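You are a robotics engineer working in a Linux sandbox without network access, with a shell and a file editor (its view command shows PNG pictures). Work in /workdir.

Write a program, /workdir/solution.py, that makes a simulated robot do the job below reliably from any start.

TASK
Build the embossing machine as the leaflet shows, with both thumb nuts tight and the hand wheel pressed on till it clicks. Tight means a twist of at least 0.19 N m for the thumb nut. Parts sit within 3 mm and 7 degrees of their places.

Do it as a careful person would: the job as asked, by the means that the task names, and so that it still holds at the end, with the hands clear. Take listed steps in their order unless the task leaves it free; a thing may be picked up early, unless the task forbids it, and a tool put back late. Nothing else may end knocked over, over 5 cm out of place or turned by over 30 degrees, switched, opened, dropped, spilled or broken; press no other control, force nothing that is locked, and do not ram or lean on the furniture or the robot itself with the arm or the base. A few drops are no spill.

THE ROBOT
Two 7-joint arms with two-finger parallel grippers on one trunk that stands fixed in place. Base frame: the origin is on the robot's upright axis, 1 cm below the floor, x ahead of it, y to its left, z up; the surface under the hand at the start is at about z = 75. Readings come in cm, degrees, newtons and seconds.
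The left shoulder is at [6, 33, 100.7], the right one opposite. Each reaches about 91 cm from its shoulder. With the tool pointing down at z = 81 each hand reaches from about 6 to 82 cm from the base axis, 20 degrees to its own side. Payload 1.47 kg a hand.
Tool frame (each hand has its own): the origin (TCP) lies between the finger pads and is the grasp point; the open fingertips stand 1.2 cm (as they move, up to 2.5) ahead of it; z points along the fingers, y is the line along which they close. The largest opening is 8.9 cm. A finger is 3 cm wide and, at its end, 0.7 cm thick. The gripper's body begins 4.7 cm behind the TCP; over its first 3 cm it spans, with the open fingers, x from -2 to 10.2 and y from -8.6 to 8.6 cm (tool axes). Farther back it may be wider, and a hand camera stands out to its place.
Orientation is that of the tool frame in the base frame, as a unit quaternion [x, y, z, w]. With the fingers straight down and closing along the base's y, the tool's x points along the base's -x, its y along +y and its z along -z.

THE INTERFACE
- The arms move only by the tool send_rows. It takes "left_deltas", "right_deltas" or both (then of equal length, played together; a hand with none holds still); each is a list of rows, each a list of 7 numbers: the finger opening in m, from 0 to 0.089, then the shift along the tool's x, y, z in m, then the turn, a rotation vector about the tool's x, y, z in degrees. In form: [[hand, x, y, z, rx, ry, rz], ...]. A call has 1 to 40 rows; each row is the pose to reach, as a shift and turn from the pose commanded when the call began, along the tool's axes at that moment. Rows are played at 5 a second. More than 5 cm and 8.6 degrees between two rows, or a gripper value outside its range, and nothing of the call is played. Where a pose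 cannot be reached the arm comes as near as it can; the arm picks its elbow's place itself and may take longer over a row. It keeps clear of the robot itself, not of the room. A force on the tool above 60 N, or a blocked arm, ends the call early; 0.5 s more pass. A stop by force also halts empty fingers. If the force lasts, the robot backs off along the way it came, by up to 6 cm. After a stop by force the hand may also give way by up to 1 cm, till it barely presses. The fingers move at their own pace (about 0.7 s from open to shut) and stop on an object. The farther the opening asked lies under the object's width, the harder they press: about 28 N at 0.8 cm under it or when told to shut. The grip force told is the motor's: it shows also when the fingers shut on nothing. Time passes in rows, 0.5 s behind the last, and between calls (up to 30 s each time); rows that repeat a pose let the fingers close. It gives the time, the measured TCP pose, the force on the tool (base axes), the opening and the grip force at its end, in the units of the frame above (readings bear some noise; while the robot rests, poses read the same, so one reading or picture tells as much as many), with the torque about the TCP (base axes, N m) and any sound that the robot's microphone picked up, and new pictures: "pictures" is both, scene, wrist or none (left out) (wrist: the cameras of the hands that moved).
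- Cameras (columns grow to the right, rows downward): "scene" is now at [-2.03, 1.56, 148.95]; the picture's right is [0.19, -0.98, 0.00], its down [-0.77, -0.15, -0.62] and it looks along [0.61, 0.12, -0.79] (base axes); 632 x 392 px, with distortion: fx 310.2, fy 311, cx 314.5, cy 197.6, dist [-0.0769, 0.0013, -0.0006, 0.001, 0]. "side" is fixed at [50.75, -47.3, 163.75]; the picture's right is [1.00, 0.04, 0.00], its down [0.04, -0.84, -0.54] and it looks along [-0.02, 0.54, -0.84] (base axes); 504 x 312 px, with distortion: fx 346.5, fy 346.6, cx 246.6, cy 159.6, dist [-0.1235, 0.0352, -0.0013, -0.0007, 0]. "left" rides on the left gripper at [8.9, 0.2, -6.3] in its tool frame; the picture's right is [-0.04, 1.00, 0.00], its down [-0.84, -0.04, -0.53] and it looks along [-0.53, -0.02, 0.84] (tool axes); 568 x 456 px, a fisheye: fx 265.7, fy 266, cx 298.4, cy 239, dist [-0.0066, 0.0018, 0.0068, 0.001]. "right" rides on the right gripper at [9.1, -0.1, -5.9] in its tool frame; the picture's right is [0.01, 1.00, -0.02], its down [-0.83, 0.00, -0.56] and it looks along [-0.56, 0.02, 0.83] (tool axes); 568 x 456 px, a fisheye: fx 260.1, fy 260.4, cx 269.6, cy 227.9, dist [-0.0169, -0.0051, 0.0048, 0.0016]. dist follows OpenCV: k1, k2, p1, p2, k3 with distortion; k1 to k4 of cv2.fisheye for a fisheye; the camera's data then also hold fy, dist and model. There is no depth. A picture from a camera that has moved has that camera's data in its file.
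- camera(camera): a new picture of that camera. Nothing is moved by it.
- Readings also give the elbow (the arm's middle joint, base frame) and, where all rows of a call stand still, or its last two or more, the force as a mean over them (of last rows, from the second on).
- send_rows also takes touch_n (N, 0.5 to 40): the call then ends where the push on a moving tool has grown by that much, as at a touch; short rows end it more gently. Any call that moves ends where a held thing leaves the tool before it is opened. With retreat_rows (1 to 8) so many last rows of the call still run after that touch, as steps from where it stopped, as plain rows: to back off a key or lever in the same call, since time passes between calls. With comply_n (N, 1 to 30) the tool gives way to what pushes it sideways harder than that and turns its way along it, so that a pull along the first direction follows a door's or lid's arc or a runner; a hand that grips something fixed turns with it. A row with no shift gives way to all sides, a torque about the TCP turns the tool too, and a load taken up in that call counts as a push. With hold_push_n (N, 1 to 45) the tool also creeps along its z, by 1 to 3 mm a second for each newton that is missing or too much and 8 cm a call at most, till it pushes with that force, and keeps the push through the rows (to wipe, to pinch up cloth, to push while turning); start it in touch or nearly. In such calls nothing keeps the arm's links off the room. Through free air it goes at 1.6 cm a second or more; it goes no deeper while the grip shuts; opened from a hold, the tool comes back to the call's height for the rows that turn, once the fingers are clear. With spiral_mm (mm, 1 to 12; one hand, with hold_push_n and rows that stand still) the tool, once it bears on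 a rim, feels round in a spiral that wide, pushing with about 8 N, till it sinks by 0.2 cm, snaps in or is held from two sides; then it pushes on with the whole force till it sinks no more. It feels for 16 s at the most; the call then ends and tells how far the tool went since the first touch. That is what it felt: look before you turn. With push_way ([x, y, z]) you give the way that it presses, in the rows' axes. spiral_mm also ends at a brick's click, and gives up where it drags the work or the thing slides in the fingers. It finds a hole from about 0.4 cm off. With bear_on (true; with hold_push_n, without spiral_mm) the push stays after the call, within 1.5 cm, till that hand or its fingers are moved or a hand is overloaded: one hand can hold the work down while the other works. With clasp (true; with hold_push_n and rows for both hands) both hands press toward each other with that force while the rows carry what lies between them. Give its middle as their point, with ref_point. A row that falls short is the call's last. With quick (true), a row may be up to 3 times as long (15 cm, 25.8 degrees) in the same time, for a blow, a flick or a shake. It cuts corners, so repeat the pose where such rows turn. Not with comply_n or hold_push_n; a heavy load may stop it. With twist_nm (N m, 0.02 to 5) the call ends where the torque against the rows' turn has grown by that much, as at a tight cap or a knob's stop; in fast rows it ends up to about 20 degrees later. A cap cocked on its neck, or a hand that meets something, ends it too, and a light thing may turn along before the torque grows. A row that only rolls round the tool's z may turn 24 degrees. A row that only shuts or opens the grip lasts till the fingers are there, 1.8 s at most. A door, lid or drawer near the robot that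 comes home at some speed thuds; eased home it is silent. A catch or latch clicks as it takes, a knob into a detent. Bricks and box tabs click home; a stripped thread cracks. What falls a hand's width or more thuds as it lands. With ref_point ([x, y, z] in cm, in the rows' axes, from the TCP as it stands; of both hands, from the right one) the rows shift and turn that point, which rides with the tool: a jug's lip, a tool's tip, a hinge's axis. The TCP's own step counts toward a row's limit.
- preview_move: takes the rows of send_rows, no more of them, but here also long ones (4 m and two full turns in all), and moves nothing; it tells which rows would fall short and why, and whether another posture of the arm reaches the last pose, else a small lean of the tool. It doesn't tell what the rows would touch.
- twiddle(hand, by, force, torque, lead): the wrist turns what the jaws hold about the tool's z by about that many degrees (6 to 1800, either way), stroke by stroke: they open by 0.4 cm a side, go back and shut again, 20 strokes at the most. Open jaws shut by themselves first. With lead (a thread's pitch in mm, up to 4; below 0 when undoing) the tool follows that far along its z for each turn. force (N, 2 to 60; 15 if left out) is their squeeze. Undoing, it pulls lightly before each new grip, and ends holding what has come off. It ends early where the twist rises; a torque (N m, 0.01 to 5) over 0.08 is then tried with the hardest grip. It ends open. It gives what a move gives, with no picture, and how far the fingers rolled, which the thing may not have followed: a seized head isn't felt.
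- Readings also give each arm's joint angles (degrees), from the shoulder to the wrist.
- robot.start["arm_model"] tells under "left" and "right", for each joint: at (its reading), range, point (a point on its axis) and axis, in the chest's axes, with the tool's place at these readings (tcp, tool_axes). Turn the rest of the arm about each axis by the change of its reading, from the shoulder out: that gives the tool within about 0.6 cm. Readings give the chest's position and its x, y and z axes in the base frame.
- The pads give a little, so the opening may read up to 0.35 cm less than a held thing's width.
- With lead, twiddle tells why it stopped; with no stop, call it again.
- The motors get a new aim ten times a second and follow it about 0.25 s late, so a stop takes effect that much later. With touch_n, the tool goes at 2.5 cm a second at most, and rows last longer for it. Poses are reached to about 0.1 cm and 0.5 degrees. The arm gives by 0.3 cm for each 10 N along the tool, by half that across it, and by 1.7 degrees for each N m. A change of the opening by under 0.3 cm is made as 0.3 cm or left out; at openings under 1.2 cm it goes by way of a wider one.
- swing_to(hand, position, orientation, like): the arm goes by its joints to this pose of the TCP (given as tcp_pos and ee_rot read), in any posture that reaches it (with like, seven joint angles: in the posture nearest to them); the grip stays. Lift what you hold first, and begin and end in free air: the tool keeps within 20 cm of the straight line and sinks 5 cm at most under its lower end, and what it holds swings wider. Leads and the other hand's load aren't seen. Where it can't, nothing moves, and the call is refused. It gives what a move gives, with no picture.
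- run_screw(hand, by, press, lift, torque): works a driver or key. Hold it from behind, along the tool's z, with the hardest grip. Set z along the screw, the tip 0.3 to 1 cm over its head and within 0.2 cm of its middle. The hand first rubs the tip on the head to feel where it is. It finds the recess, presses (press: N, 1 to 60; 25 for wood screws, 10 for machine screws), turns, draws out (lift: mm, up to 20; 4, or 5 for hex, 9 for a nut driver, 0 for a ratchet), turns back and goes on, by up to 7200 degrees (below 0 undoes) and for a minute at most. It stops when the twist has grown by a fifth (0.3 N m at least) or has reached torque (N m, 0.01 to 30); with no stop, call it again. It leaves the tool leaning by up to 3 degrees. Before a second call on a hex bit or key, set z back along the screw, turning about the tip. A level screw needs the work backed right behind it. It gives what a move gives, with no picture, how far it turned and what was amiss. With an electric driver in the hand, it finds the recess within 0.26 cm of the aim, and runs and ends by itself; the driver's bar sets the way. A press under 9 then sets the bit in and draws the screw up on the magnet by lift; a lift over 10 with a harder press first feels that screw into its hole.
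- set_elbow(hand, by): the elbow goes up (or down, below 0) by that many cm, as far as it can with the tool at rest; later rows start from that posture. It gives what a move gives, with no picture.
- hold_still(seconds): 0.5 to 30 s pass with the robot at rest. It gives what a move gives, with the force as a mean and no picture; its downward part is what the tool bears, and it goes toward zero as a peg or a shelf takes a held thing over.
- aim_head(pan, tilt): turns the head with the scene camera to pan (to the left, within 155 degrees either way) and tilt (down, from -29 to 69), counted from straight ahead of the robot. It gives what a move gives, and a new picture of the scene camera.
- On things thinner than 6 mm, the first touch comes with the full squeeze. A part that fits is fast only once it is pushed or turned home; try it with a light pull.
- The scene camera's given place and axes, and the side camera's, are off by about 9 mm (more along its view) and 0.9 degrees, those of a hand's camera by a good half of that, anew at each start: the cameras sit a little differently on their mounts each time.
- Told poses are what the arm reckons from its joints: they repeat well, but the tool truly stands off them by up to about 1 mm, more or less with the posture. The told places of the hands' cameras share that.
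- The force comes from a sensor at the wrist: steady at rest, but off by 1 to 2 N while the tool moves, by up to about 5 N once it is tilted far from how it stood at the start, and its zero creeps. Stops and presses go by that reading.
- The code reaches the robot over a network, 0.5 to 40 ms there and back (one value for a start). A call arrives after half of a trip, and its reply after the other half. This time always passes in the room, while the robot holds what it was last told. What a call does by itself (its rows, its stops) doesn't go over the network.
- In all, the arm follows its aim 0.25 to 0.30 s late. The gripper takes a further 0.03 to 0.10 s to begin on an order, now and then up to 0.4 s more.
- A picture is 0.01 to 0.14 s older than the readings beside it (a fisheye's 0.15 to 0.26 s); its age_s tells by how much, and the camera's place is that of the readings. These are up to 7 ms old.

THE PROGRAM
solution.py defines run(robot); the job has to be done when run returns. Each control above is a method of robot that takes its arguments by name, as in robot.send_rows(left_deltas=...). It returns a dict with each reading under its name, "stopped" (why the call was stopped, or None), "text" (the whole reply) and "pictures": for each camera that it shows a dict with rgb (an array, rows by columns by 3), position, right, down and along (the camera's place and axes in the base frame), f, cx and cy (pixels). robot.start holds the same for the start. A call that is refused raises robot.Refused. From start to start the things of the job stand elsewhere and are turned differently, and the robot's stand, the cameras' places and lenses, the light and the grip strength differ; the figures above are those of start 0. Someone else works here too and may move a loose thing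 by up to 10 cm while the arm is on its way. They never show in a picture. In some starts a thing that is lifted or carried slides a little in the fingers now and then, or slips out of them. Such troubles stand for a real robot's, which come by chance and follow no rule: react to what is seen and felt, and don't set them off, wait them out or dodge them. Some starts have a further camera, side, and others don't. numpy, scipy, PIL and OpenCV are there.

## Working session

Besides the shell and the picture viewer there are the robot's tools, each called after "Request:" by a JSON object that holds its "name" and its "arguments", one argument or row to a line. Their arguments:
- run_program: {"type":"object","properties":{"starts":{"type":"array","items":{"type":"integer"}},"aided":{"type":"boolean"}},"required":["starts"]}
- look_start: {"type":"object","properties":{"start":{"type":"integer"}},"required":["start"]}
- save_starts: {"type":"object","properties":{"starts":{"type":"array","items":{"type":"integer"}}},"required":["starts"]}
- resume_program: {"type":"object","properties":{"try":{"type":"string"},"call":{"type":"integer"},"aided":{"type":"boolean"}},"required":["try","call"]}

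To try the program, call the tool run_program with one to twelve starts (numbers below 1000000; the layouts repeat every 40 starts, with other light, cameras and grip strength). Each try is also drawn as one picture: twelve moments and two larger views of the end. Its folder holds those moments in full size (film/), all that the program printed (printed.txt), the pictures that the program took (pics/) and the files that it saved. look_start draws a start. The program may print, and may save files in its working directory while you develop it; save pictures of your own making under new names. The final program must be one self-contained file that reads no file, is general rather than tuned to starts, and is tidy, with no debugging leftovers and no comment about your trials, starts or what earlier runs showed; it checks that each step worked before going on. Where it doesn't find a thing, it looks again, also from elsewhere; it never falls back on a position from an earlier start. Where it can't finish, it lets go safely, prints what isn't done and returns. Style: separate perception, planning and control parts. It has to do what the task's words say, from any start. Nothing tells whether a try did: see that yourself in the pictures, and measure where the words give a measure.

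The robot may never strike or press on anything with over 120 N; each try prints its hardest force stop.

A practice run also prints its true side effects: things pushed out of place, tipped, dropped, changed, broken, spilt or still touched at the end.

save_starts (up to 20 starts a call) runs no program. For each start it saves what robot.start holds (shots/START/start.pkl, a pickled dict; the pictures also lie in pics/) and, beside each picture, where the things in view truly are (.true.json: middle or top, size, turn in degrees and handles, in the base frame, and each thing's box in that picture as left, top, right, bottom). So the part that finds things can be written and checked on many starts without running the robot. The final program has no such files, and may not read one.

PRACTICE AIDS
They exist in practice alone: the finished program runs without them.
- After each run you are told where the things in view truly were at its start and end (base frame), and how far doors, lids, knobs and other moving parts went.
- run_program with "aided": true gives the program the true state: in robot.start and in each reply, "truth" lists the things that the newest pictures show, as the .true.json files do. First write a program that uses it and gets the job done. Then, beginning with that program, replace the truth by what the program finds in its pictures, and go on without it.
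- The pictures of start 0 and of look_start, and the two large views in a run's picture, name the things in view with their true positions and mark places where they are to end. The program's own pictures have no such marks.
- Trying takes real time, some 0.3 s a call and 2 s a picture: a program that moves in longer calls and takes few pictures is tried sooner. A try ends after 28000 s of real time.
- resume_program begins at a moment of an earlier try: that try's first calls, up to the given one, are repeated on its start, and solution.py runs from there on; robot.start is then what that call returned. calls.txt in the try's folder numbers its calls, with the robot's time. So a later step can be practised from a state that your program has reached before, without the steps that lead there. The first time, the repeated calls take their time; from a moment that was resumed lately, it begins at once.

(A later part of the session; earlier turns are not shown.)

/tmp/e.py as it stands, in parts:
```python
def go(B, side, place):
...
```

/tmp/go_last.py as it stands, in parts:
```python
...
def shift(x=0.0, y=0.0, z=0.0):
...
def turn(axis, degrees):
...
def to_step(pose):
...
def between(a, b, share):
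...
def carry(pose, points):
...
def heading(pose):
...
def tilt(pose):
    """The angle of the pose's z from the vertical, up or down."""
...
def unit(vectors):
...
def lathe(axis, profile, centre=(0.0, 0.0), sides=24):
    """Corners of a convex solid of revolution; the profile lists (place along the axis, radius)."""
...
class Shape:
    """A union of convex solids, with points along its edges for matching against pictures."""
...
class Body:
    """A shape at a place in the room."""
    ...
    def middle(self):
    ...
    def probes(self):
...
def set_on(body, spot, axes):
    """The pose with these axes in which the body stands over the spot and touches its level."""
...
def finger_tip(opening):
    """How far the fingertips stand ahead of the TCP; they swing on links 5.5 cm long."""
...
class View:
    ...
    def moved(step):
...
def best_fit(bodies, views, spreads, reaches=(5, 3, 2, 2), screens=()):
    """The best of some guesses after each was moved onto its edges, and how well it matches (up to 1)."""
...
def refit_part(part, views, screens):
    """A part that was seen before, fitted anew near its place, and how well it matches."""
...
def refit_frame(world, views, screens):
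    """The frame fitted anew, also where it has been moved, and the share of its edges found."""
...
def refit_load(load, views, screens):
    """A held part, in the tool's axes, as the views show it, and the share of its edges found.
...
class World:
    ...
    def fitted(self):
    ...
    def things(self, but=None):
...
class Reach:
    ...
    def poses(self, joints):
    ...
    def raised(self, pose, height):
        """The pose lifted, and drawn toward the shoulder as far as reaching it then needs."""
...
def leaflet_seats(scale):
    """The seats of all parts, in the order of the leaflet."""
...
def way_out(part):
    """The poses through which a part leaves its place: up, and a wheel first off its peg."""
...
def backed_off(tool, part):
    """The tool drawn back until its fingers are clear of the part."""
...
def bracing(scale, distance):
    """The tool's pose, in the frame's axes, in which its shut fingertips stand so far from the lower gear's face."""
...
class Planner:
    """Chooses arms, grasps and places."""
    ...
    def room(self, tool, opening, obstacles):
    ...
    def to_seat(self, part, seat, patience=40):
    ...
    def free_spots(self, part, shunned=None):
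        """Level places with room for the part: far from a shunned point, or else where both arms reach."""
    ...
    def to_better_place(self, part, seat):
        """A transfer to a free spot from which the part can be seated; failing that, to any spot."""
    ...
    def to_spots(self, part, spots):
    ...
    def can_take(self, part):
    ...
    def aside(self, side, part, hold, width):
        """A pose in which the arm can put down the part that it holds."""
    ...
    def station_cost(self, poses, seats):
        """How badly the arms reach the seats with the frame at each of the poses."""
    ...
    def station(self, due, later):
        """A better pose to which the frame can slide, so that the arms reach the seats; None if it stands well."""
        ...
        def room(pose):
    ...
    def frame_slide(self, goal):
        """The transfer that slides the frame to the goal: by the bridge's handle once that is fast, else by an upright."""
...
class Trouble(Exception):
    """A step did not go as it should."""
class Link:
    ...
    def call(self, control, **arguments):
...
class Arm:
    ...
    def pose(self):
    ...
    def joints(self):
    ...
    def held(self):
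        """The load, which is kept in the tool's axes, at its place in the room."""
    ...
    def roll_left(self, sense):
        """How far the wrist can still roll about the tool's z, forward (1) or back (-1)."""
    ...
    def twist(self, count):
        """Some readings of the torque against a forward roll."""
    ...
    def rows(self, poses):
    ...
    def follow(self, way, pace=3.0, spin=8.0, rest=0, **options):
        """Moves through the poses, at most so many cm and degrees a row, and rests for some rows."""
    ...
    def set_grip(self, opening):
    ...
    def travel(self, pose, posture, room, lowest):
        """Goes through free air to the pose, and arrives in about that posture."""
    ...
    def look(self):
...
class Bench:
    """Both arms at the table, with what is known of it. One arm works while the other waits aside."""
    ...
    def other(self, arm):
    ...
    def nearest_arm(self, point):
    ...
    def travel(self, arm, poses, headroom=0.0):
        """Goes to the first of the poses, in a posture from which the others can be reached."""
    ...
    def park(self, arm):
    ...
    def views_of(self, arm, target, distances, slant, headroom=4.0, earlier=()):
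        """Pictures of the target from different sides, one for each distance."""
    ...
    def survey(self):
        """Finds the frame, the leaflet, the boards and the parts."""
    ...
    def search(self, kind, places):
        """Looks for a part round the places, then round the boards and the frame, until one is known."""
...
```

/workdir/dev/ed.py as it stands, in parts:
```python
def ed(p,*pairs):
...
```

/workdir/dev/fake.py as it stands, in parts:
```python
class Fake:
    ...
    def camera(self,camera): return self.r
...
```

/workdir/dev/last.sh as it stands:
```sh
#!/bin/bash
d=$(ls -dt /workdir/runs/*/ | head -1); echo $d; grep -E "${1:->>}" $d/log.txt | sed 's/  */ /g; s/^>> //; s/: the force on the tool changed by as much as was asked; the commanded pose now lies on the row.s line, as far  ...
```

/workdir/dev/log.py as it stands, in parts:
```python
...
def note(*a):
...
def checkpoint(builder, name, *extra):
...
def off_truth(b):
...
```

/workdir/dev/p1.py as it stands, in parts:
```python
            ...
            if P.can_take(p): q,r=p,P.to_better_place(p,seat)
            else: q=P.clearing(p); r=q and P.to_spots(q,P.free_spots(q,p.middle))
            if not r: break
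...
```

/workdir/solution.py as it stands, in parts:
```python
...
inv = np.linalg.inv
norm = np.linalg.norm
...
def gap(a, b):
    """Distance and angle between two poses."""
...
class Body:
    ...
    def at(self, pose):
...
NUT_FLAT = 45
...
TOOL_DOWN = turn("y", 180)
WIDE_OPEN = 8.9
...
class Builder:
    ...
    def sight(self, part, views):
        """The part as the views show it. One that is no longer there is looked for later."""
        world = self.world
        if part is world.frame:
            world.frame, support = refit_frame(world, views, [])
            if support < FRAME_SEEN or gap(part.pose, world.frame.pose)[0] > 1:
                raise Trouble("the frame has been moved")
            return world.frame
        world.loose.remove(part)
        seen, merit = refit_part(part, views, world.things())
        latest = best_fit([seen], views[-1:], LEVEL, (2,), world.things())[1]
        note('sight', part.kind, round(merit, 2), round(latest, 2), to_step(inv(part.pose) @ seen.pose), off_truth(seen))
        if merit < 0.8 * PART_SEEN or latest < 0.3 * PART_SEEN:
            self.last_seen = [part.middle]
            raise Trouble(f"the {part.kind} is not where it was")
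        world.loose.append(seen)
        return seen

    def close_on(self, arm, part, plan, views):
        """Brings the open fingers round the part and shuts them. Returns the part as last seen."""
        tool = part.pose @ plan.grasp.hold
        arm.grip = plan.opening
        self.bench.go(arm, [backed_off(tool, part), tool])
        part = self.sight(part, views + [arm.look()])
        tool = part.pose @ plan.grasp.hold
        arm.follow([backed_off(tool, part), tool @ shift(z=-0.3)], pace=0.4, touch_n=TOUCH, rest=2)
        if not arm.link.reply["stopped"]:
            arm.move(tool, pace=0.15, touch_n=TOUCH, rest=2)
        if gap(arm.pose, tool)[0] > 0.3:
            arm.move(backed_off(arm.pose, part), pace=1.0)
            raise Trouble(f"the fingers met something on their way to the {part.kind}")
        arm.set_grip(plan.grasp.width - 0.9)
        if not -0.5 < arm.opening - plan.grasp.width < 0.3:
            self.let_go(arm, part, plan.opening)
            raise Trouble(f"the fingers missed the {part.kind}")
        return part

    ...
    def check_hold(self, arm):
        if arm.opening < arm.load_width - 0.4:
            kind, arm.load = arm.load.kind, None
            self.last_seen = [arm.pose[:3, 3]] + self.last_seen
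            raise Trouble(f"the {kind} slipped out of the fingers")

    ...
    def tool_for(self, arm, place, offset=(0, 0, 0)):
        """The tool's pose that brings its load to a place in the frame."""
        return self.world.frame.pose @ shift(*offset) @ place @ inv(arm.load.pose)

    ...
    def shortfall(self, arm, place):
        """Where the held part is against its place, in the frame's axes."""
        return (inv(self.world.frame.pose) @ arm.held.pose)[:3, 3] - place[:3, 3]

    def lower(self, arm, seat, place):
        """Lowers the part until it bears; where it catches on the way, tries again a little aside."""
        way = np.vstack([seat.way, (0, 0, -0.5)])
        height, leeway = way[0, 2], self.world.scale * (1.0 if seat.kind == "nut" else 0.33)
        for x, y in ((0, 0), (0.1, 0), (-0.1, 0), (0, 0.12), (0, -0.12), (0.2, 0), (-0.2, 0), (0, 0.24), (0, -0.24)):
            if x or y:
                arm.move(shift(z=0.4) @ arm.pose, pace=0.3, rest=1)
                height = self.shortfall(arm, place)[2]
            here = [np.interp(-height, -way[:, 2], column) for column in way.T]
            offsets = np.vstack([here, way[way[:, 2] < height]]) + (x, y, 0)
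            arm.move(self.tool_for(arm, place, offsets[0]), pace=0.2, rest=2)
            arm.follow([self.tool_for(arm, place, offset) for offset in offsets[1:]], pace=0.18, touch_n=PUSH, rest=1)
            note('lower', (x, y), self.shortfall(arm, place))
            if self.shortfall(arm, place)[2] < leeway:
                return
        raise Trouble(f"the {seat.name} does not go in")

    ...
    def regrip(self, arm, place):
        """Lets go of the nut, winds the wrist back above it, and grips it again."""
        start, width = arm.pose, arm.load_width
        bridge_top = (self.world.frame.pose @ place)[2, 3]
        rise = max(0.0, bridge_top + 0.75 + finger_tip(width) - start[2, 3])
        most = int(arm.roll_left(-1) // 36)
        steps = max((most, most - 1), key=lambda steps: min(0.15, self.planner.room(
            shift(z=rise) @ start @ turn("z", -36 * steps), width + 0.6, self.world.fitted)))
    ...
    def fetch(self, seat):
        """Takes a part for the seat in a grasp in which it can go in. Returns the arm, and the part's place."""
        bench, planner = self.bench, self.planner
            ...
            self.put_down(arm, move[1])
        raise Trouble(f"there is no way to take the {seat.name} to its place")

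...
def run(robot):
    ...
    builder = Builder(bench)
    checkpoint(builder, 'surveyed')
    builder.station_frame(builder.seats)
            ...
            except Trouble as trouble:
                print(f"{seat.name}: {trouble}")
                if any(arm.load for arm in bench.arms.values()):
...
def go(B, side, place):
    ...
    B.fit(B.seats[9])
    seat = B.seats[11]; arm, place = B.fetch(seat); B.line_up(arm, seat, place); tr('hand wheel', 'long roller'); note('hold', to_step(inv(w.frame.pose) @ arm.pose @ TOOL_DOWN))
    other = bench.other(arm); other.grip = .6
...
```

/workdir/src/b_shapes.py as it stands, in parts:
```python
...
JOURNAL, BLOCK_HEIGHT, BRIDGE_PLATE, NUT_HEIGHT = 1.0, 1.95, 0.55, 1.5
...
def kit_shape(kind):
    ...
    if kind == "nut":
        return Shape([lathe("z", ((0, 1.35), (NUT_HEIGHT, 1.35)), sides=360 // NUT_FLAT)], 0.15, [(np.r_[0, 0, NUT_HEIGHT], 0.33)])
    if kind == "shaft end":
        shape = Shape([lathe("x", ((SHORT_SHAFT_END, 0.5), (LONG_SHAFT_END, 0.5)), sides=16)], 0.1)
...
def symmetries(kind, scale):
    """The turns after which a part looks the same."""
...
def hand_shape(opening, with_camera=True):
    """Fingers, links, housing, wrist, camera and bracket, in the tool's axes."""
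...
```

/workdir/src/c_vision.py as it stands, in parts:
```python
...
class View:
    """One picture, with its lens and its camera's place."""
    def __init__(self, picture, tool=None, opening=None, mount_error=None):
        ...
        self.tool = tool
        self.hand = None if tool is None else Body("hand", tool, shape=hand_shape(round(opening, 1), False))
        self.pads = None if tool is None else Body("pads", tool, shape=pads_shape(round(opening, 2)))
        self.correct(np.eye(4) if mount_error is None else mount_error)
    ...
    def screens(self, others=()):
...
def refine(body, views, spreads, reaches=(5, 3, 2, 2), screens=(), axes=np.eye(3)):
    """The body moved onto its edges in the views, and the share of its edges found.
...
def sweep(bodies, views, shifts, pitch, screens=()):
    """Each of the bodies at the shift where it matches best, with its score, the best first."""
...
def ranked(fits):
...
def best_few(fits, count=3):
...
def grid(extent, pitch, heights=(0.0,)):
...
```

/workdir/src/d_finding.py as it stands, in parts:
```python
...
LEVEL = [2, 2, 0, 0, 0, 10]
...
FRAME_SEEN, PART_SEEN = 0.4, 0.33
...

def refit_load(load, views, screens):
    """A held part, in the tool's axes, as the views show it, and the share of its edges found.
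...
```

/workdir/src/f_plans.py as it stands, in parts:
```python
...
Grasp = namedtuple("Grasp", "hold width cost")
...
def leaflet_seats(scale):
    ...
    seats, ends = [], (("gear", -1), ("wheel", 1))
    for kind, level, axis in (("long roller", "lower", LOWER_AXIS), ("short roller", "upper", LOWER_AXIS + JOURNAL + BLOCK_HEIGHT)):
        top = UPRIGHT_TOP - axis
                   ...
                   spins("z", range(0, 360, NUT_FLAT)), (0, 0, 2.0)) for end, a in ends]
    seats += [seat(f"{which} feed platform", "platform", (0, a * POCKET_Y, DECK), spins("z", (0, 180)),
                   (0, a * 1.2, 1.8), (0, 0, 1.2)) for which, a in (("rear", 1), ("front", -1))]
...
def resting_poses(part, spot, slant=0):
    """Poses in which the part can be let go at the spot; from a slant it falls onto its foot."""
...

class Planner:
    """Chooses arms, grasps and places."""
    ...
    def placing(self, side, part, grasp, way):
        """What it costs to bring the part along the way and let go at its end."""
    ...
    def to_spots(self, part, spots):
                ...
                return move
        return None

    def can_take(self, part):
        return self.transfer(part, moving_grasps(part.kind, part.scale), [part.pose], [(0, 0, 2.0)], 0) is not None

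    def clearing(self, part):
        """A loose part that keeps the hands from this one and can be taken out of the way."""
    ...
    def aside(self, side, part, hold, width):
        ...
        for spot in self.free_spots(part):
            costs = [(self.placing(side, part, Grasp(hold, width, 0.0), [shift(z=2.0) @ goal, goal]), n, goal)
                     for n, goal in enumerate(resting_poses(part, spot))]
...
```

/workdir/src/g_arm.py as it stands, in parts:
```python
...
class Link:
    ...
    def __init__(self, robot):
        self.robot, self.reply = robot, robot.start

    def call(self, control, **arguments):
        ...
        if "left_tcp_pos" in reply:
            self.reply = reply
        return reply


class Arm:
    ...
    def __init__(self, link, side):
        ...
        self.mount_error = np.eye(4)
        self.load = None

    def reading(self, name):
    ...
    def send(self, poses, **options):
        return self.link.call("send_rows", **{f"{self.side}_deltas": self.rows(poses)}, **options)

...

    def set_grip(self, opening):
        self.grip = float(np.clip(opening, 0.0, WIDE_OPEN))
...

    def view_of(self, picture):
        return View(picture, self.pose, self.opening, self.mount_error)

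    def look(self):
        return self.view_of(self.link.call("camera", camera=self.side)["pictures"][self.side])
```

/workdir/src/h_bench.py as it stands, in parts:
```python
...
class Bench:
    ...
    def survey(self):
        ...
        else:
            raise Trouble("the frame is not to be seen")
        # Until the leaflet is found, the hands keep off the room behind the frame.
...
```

```bash
cd /workdir && cp src/i_job.py dev/i_job_old.py && cat > src/i_job.py <<'E'
# =====================================================================================================
# Control: taking parts and putting them down
# =====================================================================================================

TOUCH, PUSH = 4.0, 6.0


class Handler:
    """Takes loose parts, puts them down, and slides the frame."""

    def __init__(self, bench):
        self.bench, self.world = bench, bench.world
        self.planner = Planner(self.world, {side: arm.reach for side, arm in bench.arms.items()})
        self.last_seen = []

    def sight_frame(self, arm, views):
        """Fits the frame to the views, or to wider ones where those don't show it. Returns how far it has moved."""
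        world, before = self.world, self.world.frame.pose
        frame, support = refit_frame(world, views) if views else (None, 0.0)
        note('frame', round(support, 2), frame and to_step(inv(before) @ frame.pose), frame and off_truth(frame))
        if support < 0.8 * FRAME_SEEN or gap(before, frame.pose)[0] > 1:
            frame, support = refit_frame(world, self.bench.views_of(arm, world.frame.middle, (24, 24), 25, 14.0))
            note('frame wide', round(support, 2), to_step(inv(before) @ frame.pose), off_truth(frame))
            if support < 0.8 * FRAME_SEEN:
                raise Trouble("the frame is not to be seen")
        world.frame = frame
        return gap(before, frame.pose)[0]

    def sight(self, arm, part, views):
        """The part as the views show it. One that is no longer there is looked for later."""
        world = self.world
        if part is world.frame:
            if self.sight_frame(arm, views) > 1:
                raise Trouble("the frame has been moved")
            return world.frame
        world.loose.remove(part)
        seen, merit = refit_part(part, views, world.things())
        latest = best_fit([seen], views[-1:], LEVEL, (2,), world.things())[1]
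        note('sight', part.kind, round(merit, 2), round(latest, 2), to_step(inv(part.pose) @ seen.pose), off_truth(seen))
        if merit < 0.8 * PART_SEEN or latest < 0.3 * PART_SEEN:
            self.last_seen = [part.middle]
            raise Trouble(f"the {part.kind} is not where it was")
        world.loose.append(seen)
        return seen

    def inspect(self, arm, part):
        """The part seen from close by, and the views of it."""
        arm.grip = WIDE_OPEN
        views = self.bench.views_of(arm, part.middle, [14 + part.radius] * 2, 25)
        return self.sight(arm, part, views), views

    def close_on(self, arm, part, plan, views):
        """Brings the open fingers round the part and shuts them. Returns the part as last seen."""
        tool = part.pose @ plan.grasp.hold
        arm.grip = plan.opening
        self.bench.go(arm, [backed_off(tool, part), tool])
        part = self.sight(arm, part, views + [arm.look()])
        tool = part.pose @ plan.grasp.hold
        if gap(arm.pose, backed_off(tool, part))[0] > 2:
            self.bench.go(arm, [backed_off(tool, part), tool])
        if not arm.follow([backed_off(tool, part), tool @ shift(z=-0.3)], pace=0.4, touch_n=TOUCH, rest=2)["stopped"]:
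            arm.move(tool, pace=0.15, touch_n=TOUCH, rest=2)
        if gap(arm.pose, tool)[0] > 0.3:
            arm.move(backed_off(arm.pose, part), pace=1.0)
            raise Trouble(f"the fingers met something on their way to the {part.kind}")
        arm.set_grip(plan.grasp.width - 0.9)
        if not -0.5 < arm.opening - plan.grasp.width < 0.3:
            self.let_go(arm, part, plan.opening)
            raise Trouble(f"the fingers missed the {part.kind}")
        return part

    def pick(self, part, plan, views):
        arm = self.bench.arms[plan.side]
        part = self.close_on(arm, part, plan, views)
        self.world.loose.remove(part)
        self.last_seen = [part.middle]
        arm.load, arm.load_width = part.at(inv(plan.grasp.hold)), arm.opening
        arm.follow([pose @ inv(part.pose) @ arm.pose for pose in way_out(part)], pace=0.5, rest=1)
        self.check_hold(arm)
        return arm

    def check_hold(self, arm):
        if arm.opening < arm.load_width - 0.4:
            kind, arm.load = arm.load.kind, None
            self.last_seen = [arm.pose[:3, 3]] + self.last_seen
            raise Trouble(f"the {kind} slipped out of the fingers")

    def sight_load(self, arm):
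        """Sees how the part sits in the fingers, and returns the view."""
        self.check_hold(arm)
        view = arm.look()
        load, support = refit_load(arm.load, [view], self.world.things())
        note('load', round(support, 2), to_step(inv(arm.load.pose) @ load.pose), off_truth(load.at(arm.pose @ load.pose)))
        if support > 0.25:
            arm.load = load
        view.load = arm.held
        return view

    def let_go(self, arm, part, opening=None):
        arm.set_grip(opening or arm.opening + 0.8)
        arm.load = None
        arm.move(backed_off(arm.pose, part), pace=0.7, rest=1)

    def put_down(self, arm, goal):
        tool = goal @ inv(arm.load.pose)
        self.bench.go(arm, [shift(z=2.0) @ tool, tool])
        self.sight_load(arm)
        tool = goal @ inv(arm.load.pose)
        arm.follow([shift(z=1.0) @ tool, shift(z=-0.8) @ tool], pace=0.15, touch_n=TOUCH)
        part = arm.load.at(come_to_rest(arm.load.at(goal)))
        self.world.loose.append(part)
        self.let_go(arm, part)

    def free_hands(self):
        """Puts down what the hands still hold."""
        for arm in self.bench.arms.values():
            if arm.load:
                self.check_hold(arm)
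                self.put_down(arm, self.planner.aside(arm.side, arm.held, inv(arm.load.pose), arm.load_width))

    def fetch(self, seat):
        """Takes a part for the seat in a grasp in which it can go in. Returns the arm, and the part's place."""
        bench, planner = self.bench, self.planner
        for _ in range(5):
            bench.search(seat.kind, self.last_seen)
            plans = [(part, planner.to_seat(part, seat, 5)) for part in self.world.loose if part.kind == seat.kind]
            part, plan = min(plans, key=lambda pair: pair[1].cost if pair[1] else 100 + tilt(pair[0].pose) - 50 * planner.can_take(pair[0]))
            part, views = self.inspect(bench.arms[plan.side] if plan else bench.nearest_arm(part.middle), part)
            if plan := planner.to_seat(part, seat):
                return self.pick(part, plan, views), seat.poses[plan.goal]
            if planner.can_take(part):
                move = planner.to_better_place(part, seat)
            elif move := planner.in_the_way(part):
                shunned = part.middle
                part, views = self.inspect(bench.nearest_arm(move.middle), move)
                move = planner.to_spots(part, planner.free_spots(part, shunned))
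            if not move:
                break
            self.put_down(self.pick(part, move[0], views), move[1])
        raise Trouble(f"there is no way to take the {seat.name} to its place")

    def slide_frame(self, goal):
        world, plan = self.world, self.planner.frame_slide(goal)
        if plan:
            arm = self.bench.arms[plan.side]
            frame = self.close_on(arm, world.frame, plan, [])
            hold = inv(frame.pose) @ arm.pose
            relief = shift(z=0.1 * (norm(hold[:2, 3]) < 3))
            arm.follow([relief @ between(frame.pose, goal, share) @ hold for share in np.linspace(0, 1, 11)] + [goal @ hold],
                       pace=0.6, spin=2.5, rest=2)
            reached = arm.pose @ inv(hold)
            world.frame = frame.at(shift(*reached[:2, 3], world.table) @ turn("z", heading(reached)))
            self.let_go(arm, frame, plan.opening)
            self.sight_frame(arm, self.bench.views_of(arm, world.frame.middle, [20], 30))


# =====================================================================================================
# Control: fitting the parts
# =====================================================================================================

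SNUG, TIGHT, HOLD_DOWN = 0.12, 0.36, 10.0
HARDEST_PRESS = 50.0
NUDGES = ((0, 0), (0.1, 0), (-0.1, 0), (0, 0.12), (0, -0.12), (0.2, 0), (-0.2, 0), (0, 0.24), (0, -0.24))


class Builder(Handler):
    """Fits the parts, one after the other."""

    def __init__(self, bench):
        super().__init__(bench)
        self.seats = leaflet_seats(self.world.scale)

    @property
    def open_seats(self):
        return [seat for seat in self.seats if seat.name not in self.world.built]

    def station_frame(self, seat):
        """Slides the frame to where the arms reach the seat; up to the last nut one place serves for all."""
        count = max(1, sum(other.kind not in ("platform", "wheel") for other in self.open_seats))
        due, later = self.open_seats[:count], self.open_seats[count:]
        if seat.kind in ("long roller", "wheel") or self.planner.station_cost(self.world.frame.pose[None], [seat])[0] > 2.0:
            goal = self.planner.station(due, later)
            if goal is not None:
                self.slide_frame(goal)

    def tool_for(self, arm, place, offset=(0, 0, 0)):
        """The tool's pose that brings its load to a place in the frame."""
        return self.world.frame.pose @ shift(*offset) @ place @ inv(arm.load.pose)

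    def shortfall(self, arm, place):
        """Where the held part is against its place, in the frame's axes."""
        return (inv(self.world.frame.pose) @ arm.held.pose)[:3, 3] - place[:3, 3]

    def line_up(self, arm, seat, place):
        """Carries the part to the start of its way in, and corrects its pose by the hand's camera."""
        for looks in range(6):
            hover = self.tool_for(arm, place, seat.way[0])
            distance, angle = gap(arm.pose, hover)
            if distance > 4 or angle > 25:
                self.bench.go(arm, [arm.reach.raised(hover, 2.5), hover, self.tool_for(arm, place)])
            else:
                arm.move(hover, pace=1.0, rest=2)
            if looks and distance < 0.1 + 0.04 * looks and angle < 1.5 + 0.2 * looks:
                return
            if self.sight_frame(arm, [self.sight_load(arm)]) < 1 and gap(arm.pose, hover)[0] < 8:
                arm.move(between(arm.pose, self.tool_for(arm, place, seat.way[0]), 0.5 * (gap(arm.pose, hover)[0] > 3.5)), pace=1.0)
        raise Trouble(f"the {seat.name} can't be lined up")

    def lower(self, arm, seat, place):
        """Lowers the part until it bears; where it catches on the way, tries again a little aside."""
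        way = np.vstack([seat.way, (0, 0, -0.5)])
        height, leeway = way[0, 2], self.world.scale * (1.0 if seat.kind == "nut" else 0.33)
        for x, y in NUDGES:
            if x or y:
                arm.move(shift(z=0.4) @ arm.pose, pace=0.3, rest=1)
                height = self.shortfall(arm, place)[2]
            here = [np.interp(-height, -way[:, 2], column) for column in way.T]
            offsets = np.vstack([here, way[way[:, 2] < height]]) + (x, y, 0)
            arm.move(self.tool_for(arm, place, offsets[0]), pace=0.2, rest=2)
            arm.follow([self.tool_for(arm, place, offset) for offset in offsets[1:]], pace=0.18, touch_n=PUSH, rest=1)
            note('lower', (x, y), self.shortfall(arm, place))
            self.check_hold(arm)
            if self.shortfall(arm, place)[2] < leeway:
                return True
        self.withdraw(arm, seat, place)
        return False

    def withdraw(self, arm, seat, place):
        """Draws a part that did not go in straight back."""
        outward = np.round(unit(seat.way[0]) - 0.1)
        distance = (seat.way[0] - self.shortfall(arm, place)) @ outward
        arm.move(shift(*self.world.frame.pose[:3, :3] @ outward * distance) @ arm.pose, pace=0.4, rest=1)

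    # ----- the thumb nuts

    def regrip(self, arm, place):
        """Lets go of the nut, winds the wrist back above it, and grips it again."""
        nut, width = arm.held, arm.load_width
        lowest = (self.world.frame.pose @ place)[2, 3] + 0.6 + finger_tip(width)
        start = shift(*nut.middle[:2], max(arm.pose[2, 3], lowest)) @ turn("z", heading(arm.pose) + 180) @ TOOL_DOWN
        most = arm.roll_left(-1) // NUT_FLAT * NUT_FLAT
        back = max((most, most - NUT_FLAT), key=lambda angle: min(0.15, self.planner.room(
            start @ turn("z", -angle), width + 0.6, self.world.fitted)))
        above = [shift(z=1.8) @ start @ turn("z", angle) for angle in np.linspace(0, -back, 4)]
        arm.set_grip(width + 0.7)
        arm.follow([shift(z=1.8) @ arm.pose, above[0]], pace=0.9, rest=1)
        arm.roll(-back, 22)
        arm.follow([above[-1], shift(z=-1.8) @ above[-1]], pace=0.4, touch_n=TOUCH, rest=2)
        arm.set_grip(width - 0.9)
        arm.load = nut.at(shift(z=arm.pose[2, 3] - nut.pose[2, 3]) @ inv(TOOL_DOWN) @ turn("z", 0))
        self.check_hold(arm)

    def run_down(self, arm, place):
        """Turns the nut down its stud, stroke by stroke. Returns whether it came to bear on the bridge."""
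        first = self.shortfall(arm, place)[2]
        for stroke in range(20):
            if arm.roll_left(1) < 60 or norm(arm.load.middle[:2]) > 0.2 or tilt(arm.load.pose) > 3:
                self.regrip(arm, place)
            stopped = arm.roll(min(arm.roll_left(1), 300), 18, hold_push_n=3.0, twist_nm=SNUG)["stopped"]
            height = self.shortfall(arm, place)[2]
            note('stroke', self.shortfall(arm, place), arm.joints[[2, 6]], arm.opening, bool(stopped))
            self.check_hold(arm)
            if height < (0.3 if stopped else -0.25):
                return True
            if stroke > 3 and height > first - 0.1:
                break
        return False

    def tighten(self, arm, place):
        """Turns the nut until it twice stops the wrist, pressing down so that the frame does not turn along."""
        stops = 0
        for _ in range(8):
            self.regrip(arm, place)
            start = arm.pose
            stopped = arm.roll(70, 2, wait=4, hold_push_n=HOLD_DOWN, twist_nm=TIGHT)["stopped"] or ""
            note('tighten', to_step(inv(start) @ arm.pose), arm.twist(2), self.shortfall(arm, place), arm.force, arm.opening, stopped[25:45])
            stops += "torque" in stopped and start[2, 3] - arm.pose[2, 3] < 0.45
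            if stops == 2:
                return True
        return False

    # ----- the hand wheel

    def slide_on(self, arm, seat, place):
        """Slides the wheel onto its shaft as far as its catch."""
        for y, z in NUDGES:
            depth = min(self.shortfall(arm, place)[0] + 0.4, seat.way[0, 0])
            arm.move(self.tool_for(arm, place, (depth, y, z)), pace=0.2, rest=2)
            arm.move(self.tool_for(arm, place, (-0.6, y, z)), pace=0.1, touch_n=PUSH, rest=1)
            note('slide on', (y, z), self.shortfall(arm, place))
            self.check_hold(arm)
            if self.shortfall(arm, place)[0] < 0.8:
                return True
        return False

    def squeeze(self, arm, brace):
        """Presses both hands toward each other along the shaft until the wheel clicks, and eases off again."""
        def step(distance):
            return self.bench.link.call("send_rows", **{
                f"{hand.side}_deltas": hand.rows([shift(*sense * share * distance * along) @ hand.pose for share in (0.5, 1, 1, 1)])
                for hand, sense in ((arm, -1), (brace, 1))})

        along, steps, clicked = self.world.frame.pose[:3, 0], 0, False
        idle = arm.force @ along
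        while not clicked and steps < 25 and arm.force @ along - idle < HARDEST_PRESS:
            clicked = bool(step(0.1).get("heard"))
            steps += 1
            note('squeeze', arm.force @ self.world.frame.pose[:3, :3], carry(inv(self.world.frame.pose), [arm.held.pose[:3, 3], brace.pose[:3, 3]]).ravel(), self.bench.link.reply.get("heard"))
        for _ in range(steps):
            if arm.force @ along - idle > 2.0:
                step(-0.1)
        return clicked

    def press_on(self, arm, seat, place):
        """Presses the wheel onto the lower roller's shaft, while the other hand backs the shaft's far end."""
        bench, brace, scale = self.bench, self.bench.other(arm), self.world.scale
        clear, close = (self.world.frame.pose @ bracing(scale, distance) for distance in (1.5, 0.15))
        brace.grip = SHUT
        bench.parked.discard(brace)
        bench.travel(brace, [clear, close])
        brace.move(close, pace=0.15, touch_n=3.0, rest=1)
        self.sight_frame(arm, [self.sight_load(arm)])
        bench.link.sounds.clear()
        clicked = self.slide_on(arm, seat, place) and (bool(bench.link.sounds) or self.squeeze(arm, brace))
        brace.move(clear @ inv(close) @ brace.pose, pace=0.5)
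        if not clicked:
            self.withdraw(arm, seat, place)
        return clicked

    # ----- one step of the leaflet

    def insert(self, arm, seat, place):
        if seat.kind == "wheel":
            return self.press_on(arm, seat, place)
        return self.lower(arm, seat, place)

    def confirm(self, arm, seat, part):
        """Sees that the part sits in its seat, now that the hand has let go."""
        world, views = self.world, [arm.look()]
        world.built[seat.name] = part
        self.sight_frame(arm, views)
        part = world.fitted[-1]
        seen, merit = best_fit([part], views, [.2, .2, .2, 3, 3, 3], screens=[world.frame] + world.fitted[:-1])
        note('check', round(merit, 2), to_step(inv(part.pose) @ seen.pose), off_truth(part))

    def fit(self, seat):
        self.free_hands()
        self.station_frame(seat)
        arm, place = self.fetch(seat)
        for _ in range(2):
            self.line_up(arm, seat, place)
            checkpoint(self, seat.name + ' hover', arm.side, place)
            if self.insert(arm, seat, place):
                break
        else:
            raise Trouble(f"the {seat.name} does not go in")
        done = seat.kind != "nut" or self.run_down(arm, place) and self.tighten(arm, place)
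        part = arm.held
        self.let_go(arm, part)
        if not done:
            self.world.loose.append(part)
            raise Trouble(f"the {seat.name} does not tighten")
        if seat.kind == "nut":
            place = shift(*place[:3, 3]) @ turn("z", heading(inv(self.world.frame.pose) @ part.pose))
        self.confirm(arm, seat, part.at(place))

    def build(self):
        for seat in self.open_seats:
            for _ in range(5):
                if seat.name not in self.world.built:
                    try:
                        checkpoint(self, seat.name)
                        self.fit(seat)
                    except Trouble as trouble:
                        note('TROUBLE', trouble)
                        print(f"{seat.name}: {trouble}")
            if seat.name not in self.world.built:
                return


def run(robot):
    bench = Bench(robot)
    bench.survey()
    builder = Builder(bench)
    checkpoint(builder, 'surveyed')
    builder.build()
    builder.free_hands()
    for arm in bench.arms.values():
        bench.park(arm)
    print("Not done:", [seat.name for seat in builder.open_seats])
E
grep -n "refit_frame\|screens(" src/*.py | grep -v i_job
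```

```text
src/c_vision.py:93:    def screens(self, others=()):
src/c_vision.py:111:        screens = screens if body.kind == "pads" else self.screens(screens)
src/c_vision.py:223:    tints = [view.tint(view.pixels(points), "dark") for view in views if view.shows(points, view.screens()).all()]
src/d_finding.py:47:        shown = view.shows(places, view.screens(screens)).reshape(side, side).astype(float)
src/d_finding.py:200:def refit_frame(world, views, screens):
```

```bash
cd /workdir && PYTHONPATH=dev python - <<'E'
from ed import ed
ed('i_job.py',
('    def sight_frame(self, arm, views):','        world.loose.remove(part)\n        seen'),'''    def sight_frame(self, views):
        """Fits the frame to the views anew. Returns whether they show it near its known place."""
        frame, support = refit_frame(self.world, views, self.world.frame.pose)
        note('frame', round(support, 2), to_step(inv(self.world.frame.pose) @ frame.pose), off_truth(frame))
        if support > FRAME_SEEN:
            self.world.frame = frame
        return support > FRAME_SEEN

    def find_frame(self, arm):
        world = self.world
        frame, support = find_moved_frame(world, self.bench.views_of(arm, world.frame.middle, (24, 24), 25, 14.0))
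        note('frame wide', round(support, 2), to_step(inv(world.frame.pose) @ frame.pose), off_truth(frame))
        if support < 0.8 * FRAME_SEEN:
            raise Trouble("the frame is not to be seen")
        world.frame = frame

    def sight(self, arm, part, views):
        """The part as the views show it. One that is no longer there is looked for later."""
        world = self.world
        if part is world.frame:
            if not self.sight_frame(views):
                self.find_frame(arm)
            if gap(part.pose, world.frame.pose)[0] > 1:
                raise Trouble("the frame has been moved")
            return world.frame
''',
'        view.load = arm.held\n','',
'''                self.put_down(arm, self.planner.aside(arm.side, arm.held, inv(arm.load.pose), arm.load_width))
''','''                goal = self.planner.aside(arm.side, arm.held, inv(arm.load.pose), arm.load_width)
                if goal is None:
                    raise Trouble(f"there is no room to put the {arm.load.kind} down")
                self.put_down(arm, goal)
''',
('            if planner.can_take(part):','            if not move:'),'''            move = None
            if planner.can_take(part):
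                move = planner.to_better_place(part, seat)
            elif other := planner.in_the_way(part):
                shunned, (part, views) = part.middle, self.inspect(bench.nearest_arm(other.middle), other)
                move = planner.to_spots(part, planner.free_spots(part, shunned))
''',
'''            self.sight_frame(arm, self.bench.views_of(arm, world.frame.middle, [20], 30))
''','''            if not self.sight_frame(self.bench.views_of(arm, world.frame.middle, [20], 30)):
                self.find_frame(arm)
''',
('        for looks in range(6):','        raise Trouble(f"the {seat.name} can'),'''        searched = False
        for looks in range(8):
            hover = self.tool_for(arm, place, seat.way[0])
            distance, angle = gap(arm.pose, hover)
            if distance > 7 or angle > 25 or not looks:
                self.bench.go(arm, [arm.reach.raised(hover, 2.5), hover, self.tool_for(arm, place)])
            else:
                arm.move(hover, pace=1.0, rest=2)
                if distance < 0.1 + 0.03 * looks and angle < 1.2 + 0.2 * looks:
                    return
            if not self.sight_frame([self.sight_load(arm)]) and not searched:
                searched = True
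                self.find_frame(arm)
''',
'np.round(unit(seat.way[0]) - 0.1)','np.eye(3)[seat.way[0].argmax()]',
' @ inv(TOOL_DOWN) @ turn("z", 0))',' @ TOOL_DOWN)',
'''        self.sight_frame(arm, [self.sight_load(arm)])
        bench.link.sounds.clear()
        clicked = self.slide_on(arm, seat, place) and (bool(bench.link.sounds) or self.squeeze(arm, brace))
''','''        bench.link.clicked = False
        clicked = self.slide_on(arm, seat, place) and self.squeeze(arm, brace)
''',
('        def step(distance):','    def press_on'),'''        def step(distance):
            link.call("send_rows", **{
                f"{hand.side}_deltas": hand.rows([shift(*sense * share * distance * along) @ hand.pose for share in (0.5, 1, 1, 1)])
                for hand, sense in ((arm, -1), (brace, 1))})

        link, along, steps = self.bench.link, self.world.frame.pose[:3, 0], 0
        idle = arm.force @ along
        while not link.clicked and steps < 25 and arm.force @ along - idle < HARDEST_PRESS:
            step(0.1)
            steps += 1
            note('squeeze', arm.force @ self.world.frame.pose[:3, :3], carry(inv(self.world.frame.pose), [arm.held.pose[:3, 3], brace.pose[:3, 3]]).ravel(), link.reply.get("heard"))
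        for _ in range(steps):
            if arm.force @ along - idle > 2.0:
                step(-0.1)
        return link.clicked

''',
'        self.sight_frame(arm, views)\n        part = world.fitted','        self.sight_frame(views)\n        part = world.fitted')
ed('g_arm.py',
'        self.robot, self.reply = robot, robot.start\n','        self.robot, self.reply, self.clicked = robot, robot.start, False\n',
'''            self.reply = reply
''','''            self.reply = reply
        self.clicked |= any(sound in str(reply.get("heard")) for sound in ("snap", "click"))
''',
'        self.load = None\n','        self.load, self.load_width = None, 0.0\n',
'    def set_grip(','''    def roll(self, angle, spin, wait=0, **options):
        """Rolls about the tool's z by at most so many degrees a row, after waiting for some rows."""
        angles = np.r_[np.zeros(wait), np.linspace(0, angle, int(np.ceil(abs(angle) / spin)) + 1)[1:], angle]
        return self.send([self.pose @ turn("z", angle) for angle in angles], **options)

    def set_grip(''',
('    def view_of(',None),'''    def look(self):
        picture = self.link.call("camera", camera=self.side)["pictures"][self.side]
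        view = View(picture, self.pose, self.opening, self.mount_error)
        view.riders += [self.held] if self.load else []
        return view


''')
ed('c_vision.py',
'''        self.hand = None if tool is None else Body("hand", tool, shape=hand_shape(round(opening, 1), False))
''','''        self.riders = [] if tool is None else [Body("hand", tool, shape=hand_shape(round(opening, 1), False))]
''',
'''    def screens(self, others=()):
        return list(others) + ([self.hand] if self.hand else [])
''','''    def screens(self, others=(), but=None):
        """The others, with the hand that carries the camera, and its load."""
        return list(others) + [rider for rider in self.riders if rider.kind != but]
''','else self.screens(screens)','else self.screens(screens, body.kind)')
ed('d_finding.py',
('def refit_frame(','def refit_load'),'''def refit_frame(world, views, pose):
    """The frame fitted anew near a pose, and the share of its edges found."""
    parts = [part.at(pose @ part.pose) for part in world.built.values()]
    return refine(world.frame.at(pose), views, [1, 1, 0.02, 0, 0, 5], (8, 5, 3, 2, 2), parts + world.loose)


def find_moved_frame(world, views):
    """The frame wherever it has been pushed, and the share of its edges found."""
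    machine = world.machine
    guesses = [machine.at(machine.pose @ turn("z", yaw)) for yaw in range(-60, 61, 4)]
    poses = [refine(guess, views, LEVEL, (14, 10, 7, 5, 3))[0].pose for guess in best_few(sweep(guesses, views, grid(12, 0.4), 0.5), 6)]
    return ranked(refit_frame(world, views, pose) for pose in poses + [machine.pose])[0]


''')
ed('b_shapes.py','''        return Shape([lathe("z", ((0, 1.35), (NUT_HEIGHT, 1.35)), sides=360 // NUT_FLAT)], 0.15, [(np.r_[0, 0, NUT_HEIGHT], 0.33)])
''','''        solid = carry(turn("z", NUT_FLAT / 2), lathe("z", ((0, 1.35), (NUT_HEIGHT, 1.35)), sides=360 // NUT_FLAT))
        return Shape([solid], 0.15, [(np.r_[0, 0, NUT_HEIGHT], 0.33)])
''')
ed('f_plans.py','def clearing(','def in_the_way(',
'class Planner:','''def come_to_rest(part):
    """The pose that a part takes when it is let go as it stands."""
    if part.kind not in ("block", "nut", "platform", "bridge") or tilt(part.pose) < 5:
        return part.pose
    return set_on(part, np.r_[part.middle[:2], part.probes[:, 2].min()], turn("z", heading(part.pose)))


class Planner:''',
('            costs = [(self.placing(','        return None\n\n    # -----'),'''            goals = [goal @ same for goal in resting_poses(part, spot) for same in symmetries(part.kind, part.scale)]
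            goal, merit = ranked((goal, -self.placing(side, part, Grasp(hold, width, 0.0), [shift(z=2.0) @ goal, goal])) for goal in goals)[0]
            if np.isfinite(merit):
                return goal
''')
E
sed -i 's/P.clearing/P.in_the_way/' dev/p1.py; grep -n "\.hand\b" src/*.py dev/viz.py dev/ov.py
cat > /tmp/e.py <<'E'
def go(B, side, place):
    arm = B.bench.arms[side]; seat = B.seats[7]
    arm.load = arm.load.at(arm.load.pose)
    B.lower(arm, seat, place); note(B.run_down(arm, place), B.tighten(arm, place))
    part = arm.held; B.let_go(arm, part); B.confirm(arm, seat, part.at(shift(*place[:3, 3]) @ turn("z", heading(inv(B.world.frame.pose) @ part.pose))))
    B.build()
    for arm in B.bench.arms.values(): B.bench.park(arm)
E
dev/resume.sh 012_start2 269 /tmp/e.py
```

```text
(no output)
```

Request:
{"name": "resume_program", "arguments": {
  "try": "012_start2",
  "call": 269,
  "aided": true
}}

```text
start 2: the program ran to its end; ended at 1139 s after 274 calls; force stops 0; side effects: none; picture: runs/019_start2/film.png
truly, at the start (base frame, cm): long roller middle [54.4, 11.5, 77.1], turned 165.0 degrees; short roller middle [61.0, 10.5, 77.1], turned 165.0 degrees; top bridge middle [68.3, 1.4, 76.6], turned 74.0 degrees; bearing block middle [49.3, -32.6, 76.0], turned -147.0 degrees; bearing block middle [42.5, -33.0, 76.0], turned -79.0 degrees; bearing block middle [52.1, -50.3, 76.0], turned -118.0 degrees; bearing block middle [47.6, -51.1, 76.0], turned -87.0 degrees; feed platform middle [57.3, -37.4, 77.0], turned -90.0 degrees; feed platform middle [58.7, -49.3, 77.0], turned 82.0 degrees; thumb nut middle [53.0, -45.8, 75.7], turned 130.0 degrees; thumb nut middle [44.9, -48.6, 75.7], turned -13.0 degrees;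 hand wheel middle [48.1, -37.2, 78.3], turned 86.0 degrees; embosser frame middle [56.6, -12.8, 80.3], turned -122.0 degrees; fittings board middle [51.2, -43.0, 77.0], turned -94.0 degrees; roller board middle [61.8, 10.0, 75.5], turned -105.0 degrees; embosser leaflet middle [85.8, -16.0, 87.6], turned -109.0 degrees
truly, at the end (base frame, cm): long roller middle [56.0, -13.5, 79.0], turned 147.0 degrees; short roller middle [56.4, -12.9, 82.0], turned 147.0 degrees; top bridge middle [56.3, -13.2, 85.8], turned -122.0 degrees; feed platform middle [60.8, -16.1, 78.2], turned -123.0 degrees; feed platform middle [51.7, -10.3, 78.2], turned -123.0 degrees; thumb nut middle [57.7, -7.6, 85.9], turned -80.0 degrees; thumb nut middle [54.8, -18.7, 85.9], turned 155.0 degrees; hand wheel middle [51.5, -20.4, 79.0], turned -32.0 degrees; fittings board middle [51.4, -42.4, 77.0], turned -95.0 degrees
```

```bash
cd /workdir && dev/last.sh '>> (tighten|squeeze|slide|TROUBLE|check|lower|True|False|=====)' 150 | grep -v hover; grep -c stroke runs/019_start2/log.txt
```

```text
/workdir/runs/019_start2/
lower (0, 0) [ 0.01 -0. 0.73]
tighten [ 0.02 0.04 0.01 -0.12 -0.05 18.68] [-0.03 0.21] [-0.09 -0.03 0.17] [-0.29 -0.03 0.08] 2.55 hand): the torque gr
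tighten [ 0.02 0.05 0.01 -0.06 -0.1 0.57] [-0.1 0.15] [-0.16 -0.08 0.16] [-1.7 -0.04 0.99] 2.52 and): the torque gre
True True
check 0.62 [ 0.01 -0.03 0.11 0.68 0.07 -0.31] true-est [0.1 0.07 0.09] yaw -20.8 tilt 0
===== thumb nut at the wheel end call 343 cpu 1
lower (0, 0) [-0.01 -0.07 1.11]
lower (0.1, 0) [0.12 0.01 1.23]
lower (-0.1, 0) [-0.06 -0.04 1.13]
lower (0, 0.12) [0.01 0.12 1.24]
lower (0, -0.12) [-0.01 -0.11 0.74]
tighten [ 0. -0.01 0.02 0.03 0.12 10.2 ] [-0.12 0.09] [0.18 0.01 0.07] [-0.8 -0.88 1.1 ] 2.52 hand): the torque gr
tighten [ 0.01 0.01 0.01 0.11 -0.05 1.64] [-0.2 0.09] [ 0.16 -0.03 0.06] [-0.71 -0.41 1.34] 2.52 and): the torque gre
check 0.55 [ 0.02 -0.03 0.08 -0.45 -0.42 0.73] true-est [0.1 0.05 0.09] yaw 24.0 tilt 0
===== rear feed platform call 444 cpu 2
lower (0, 0) [-0.07 -0.02 0.6 ]
lower (0.1, 0) [0.02 0.08 0.19]
check 0.81 [-0.04 -0.14 0.13 0.3 -0.14 -0.27] true-est [0.08 0.12 0.17] yaw -0.4 tilt 0
===== front feed platform call 467 cpu 4
lower (0, 0) [-0.06 0.09 0.64]
lower (0.1, 0) [ 0.06 -0.04 0.14]
check 0.83 [ 0.03 -0.07 0.15 0.49 0.15 -0.09] true-est [0.1 0.02 0.17] yaw -0.7 tilt 0
===== hand wheel call 494 cpu 5
slide on (0, 0) [ 0.24 0. -0.04]
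squeeze [ 3.86 -0.54 0.57] [ 8.89 -0.02 4.62 -9.26 -0.04 6.13] None
squeeze [ 6.41 -1.44 1.72] [ 8.88 0. 4.61 -9.26 -0.08 6.13] None
squeeze [ 8.32 -1.55 2.49] [ 8.88 0.01 4.61 -9.26 -0.06 6.14] None
squeeze [ 9.99 -1.35 2.98] [ 8.87 0.01 4.61 -9.26 -0.06 6.14] None
squeeze [11.6 -1.24 3.49] [ 8.87 0.01 4.61 -9.25 -0.05 6.14] None
squeeze [14.32 -2.57 4.95] [ 8.86 0.01 4.61 -9.24 -0.05 6.14] None
squeeze [15.88 -2.41 5.39] [ 8.86 0.01 4.61 -9.25 -0.03 6.15] None
squeeze [15.96 -2.31 5.36] [ 8.86 0.01 4.6 -9.25 -0.03 6.15] None
squeeze [18.63 -3.62 6.74] [ 8.85 0.02 4.6 -9.24 -0.03 6.15] None
squeeze [20.48 -3.73 7.39] [ 8.85 0.03 4.6 -9.24 -0.04 6.15] None
squeeze [21.53 -3.31 7.84] [ 8.76 0.05 4.65 -9.23 -0.03 6.16] snap
check 0.0 [ 0.24 -0.07 0.04 0.26 0.44 -1.01] true-est [ 0.25 -0.11 0. ] yaw 0.1 tilt 90
19
```

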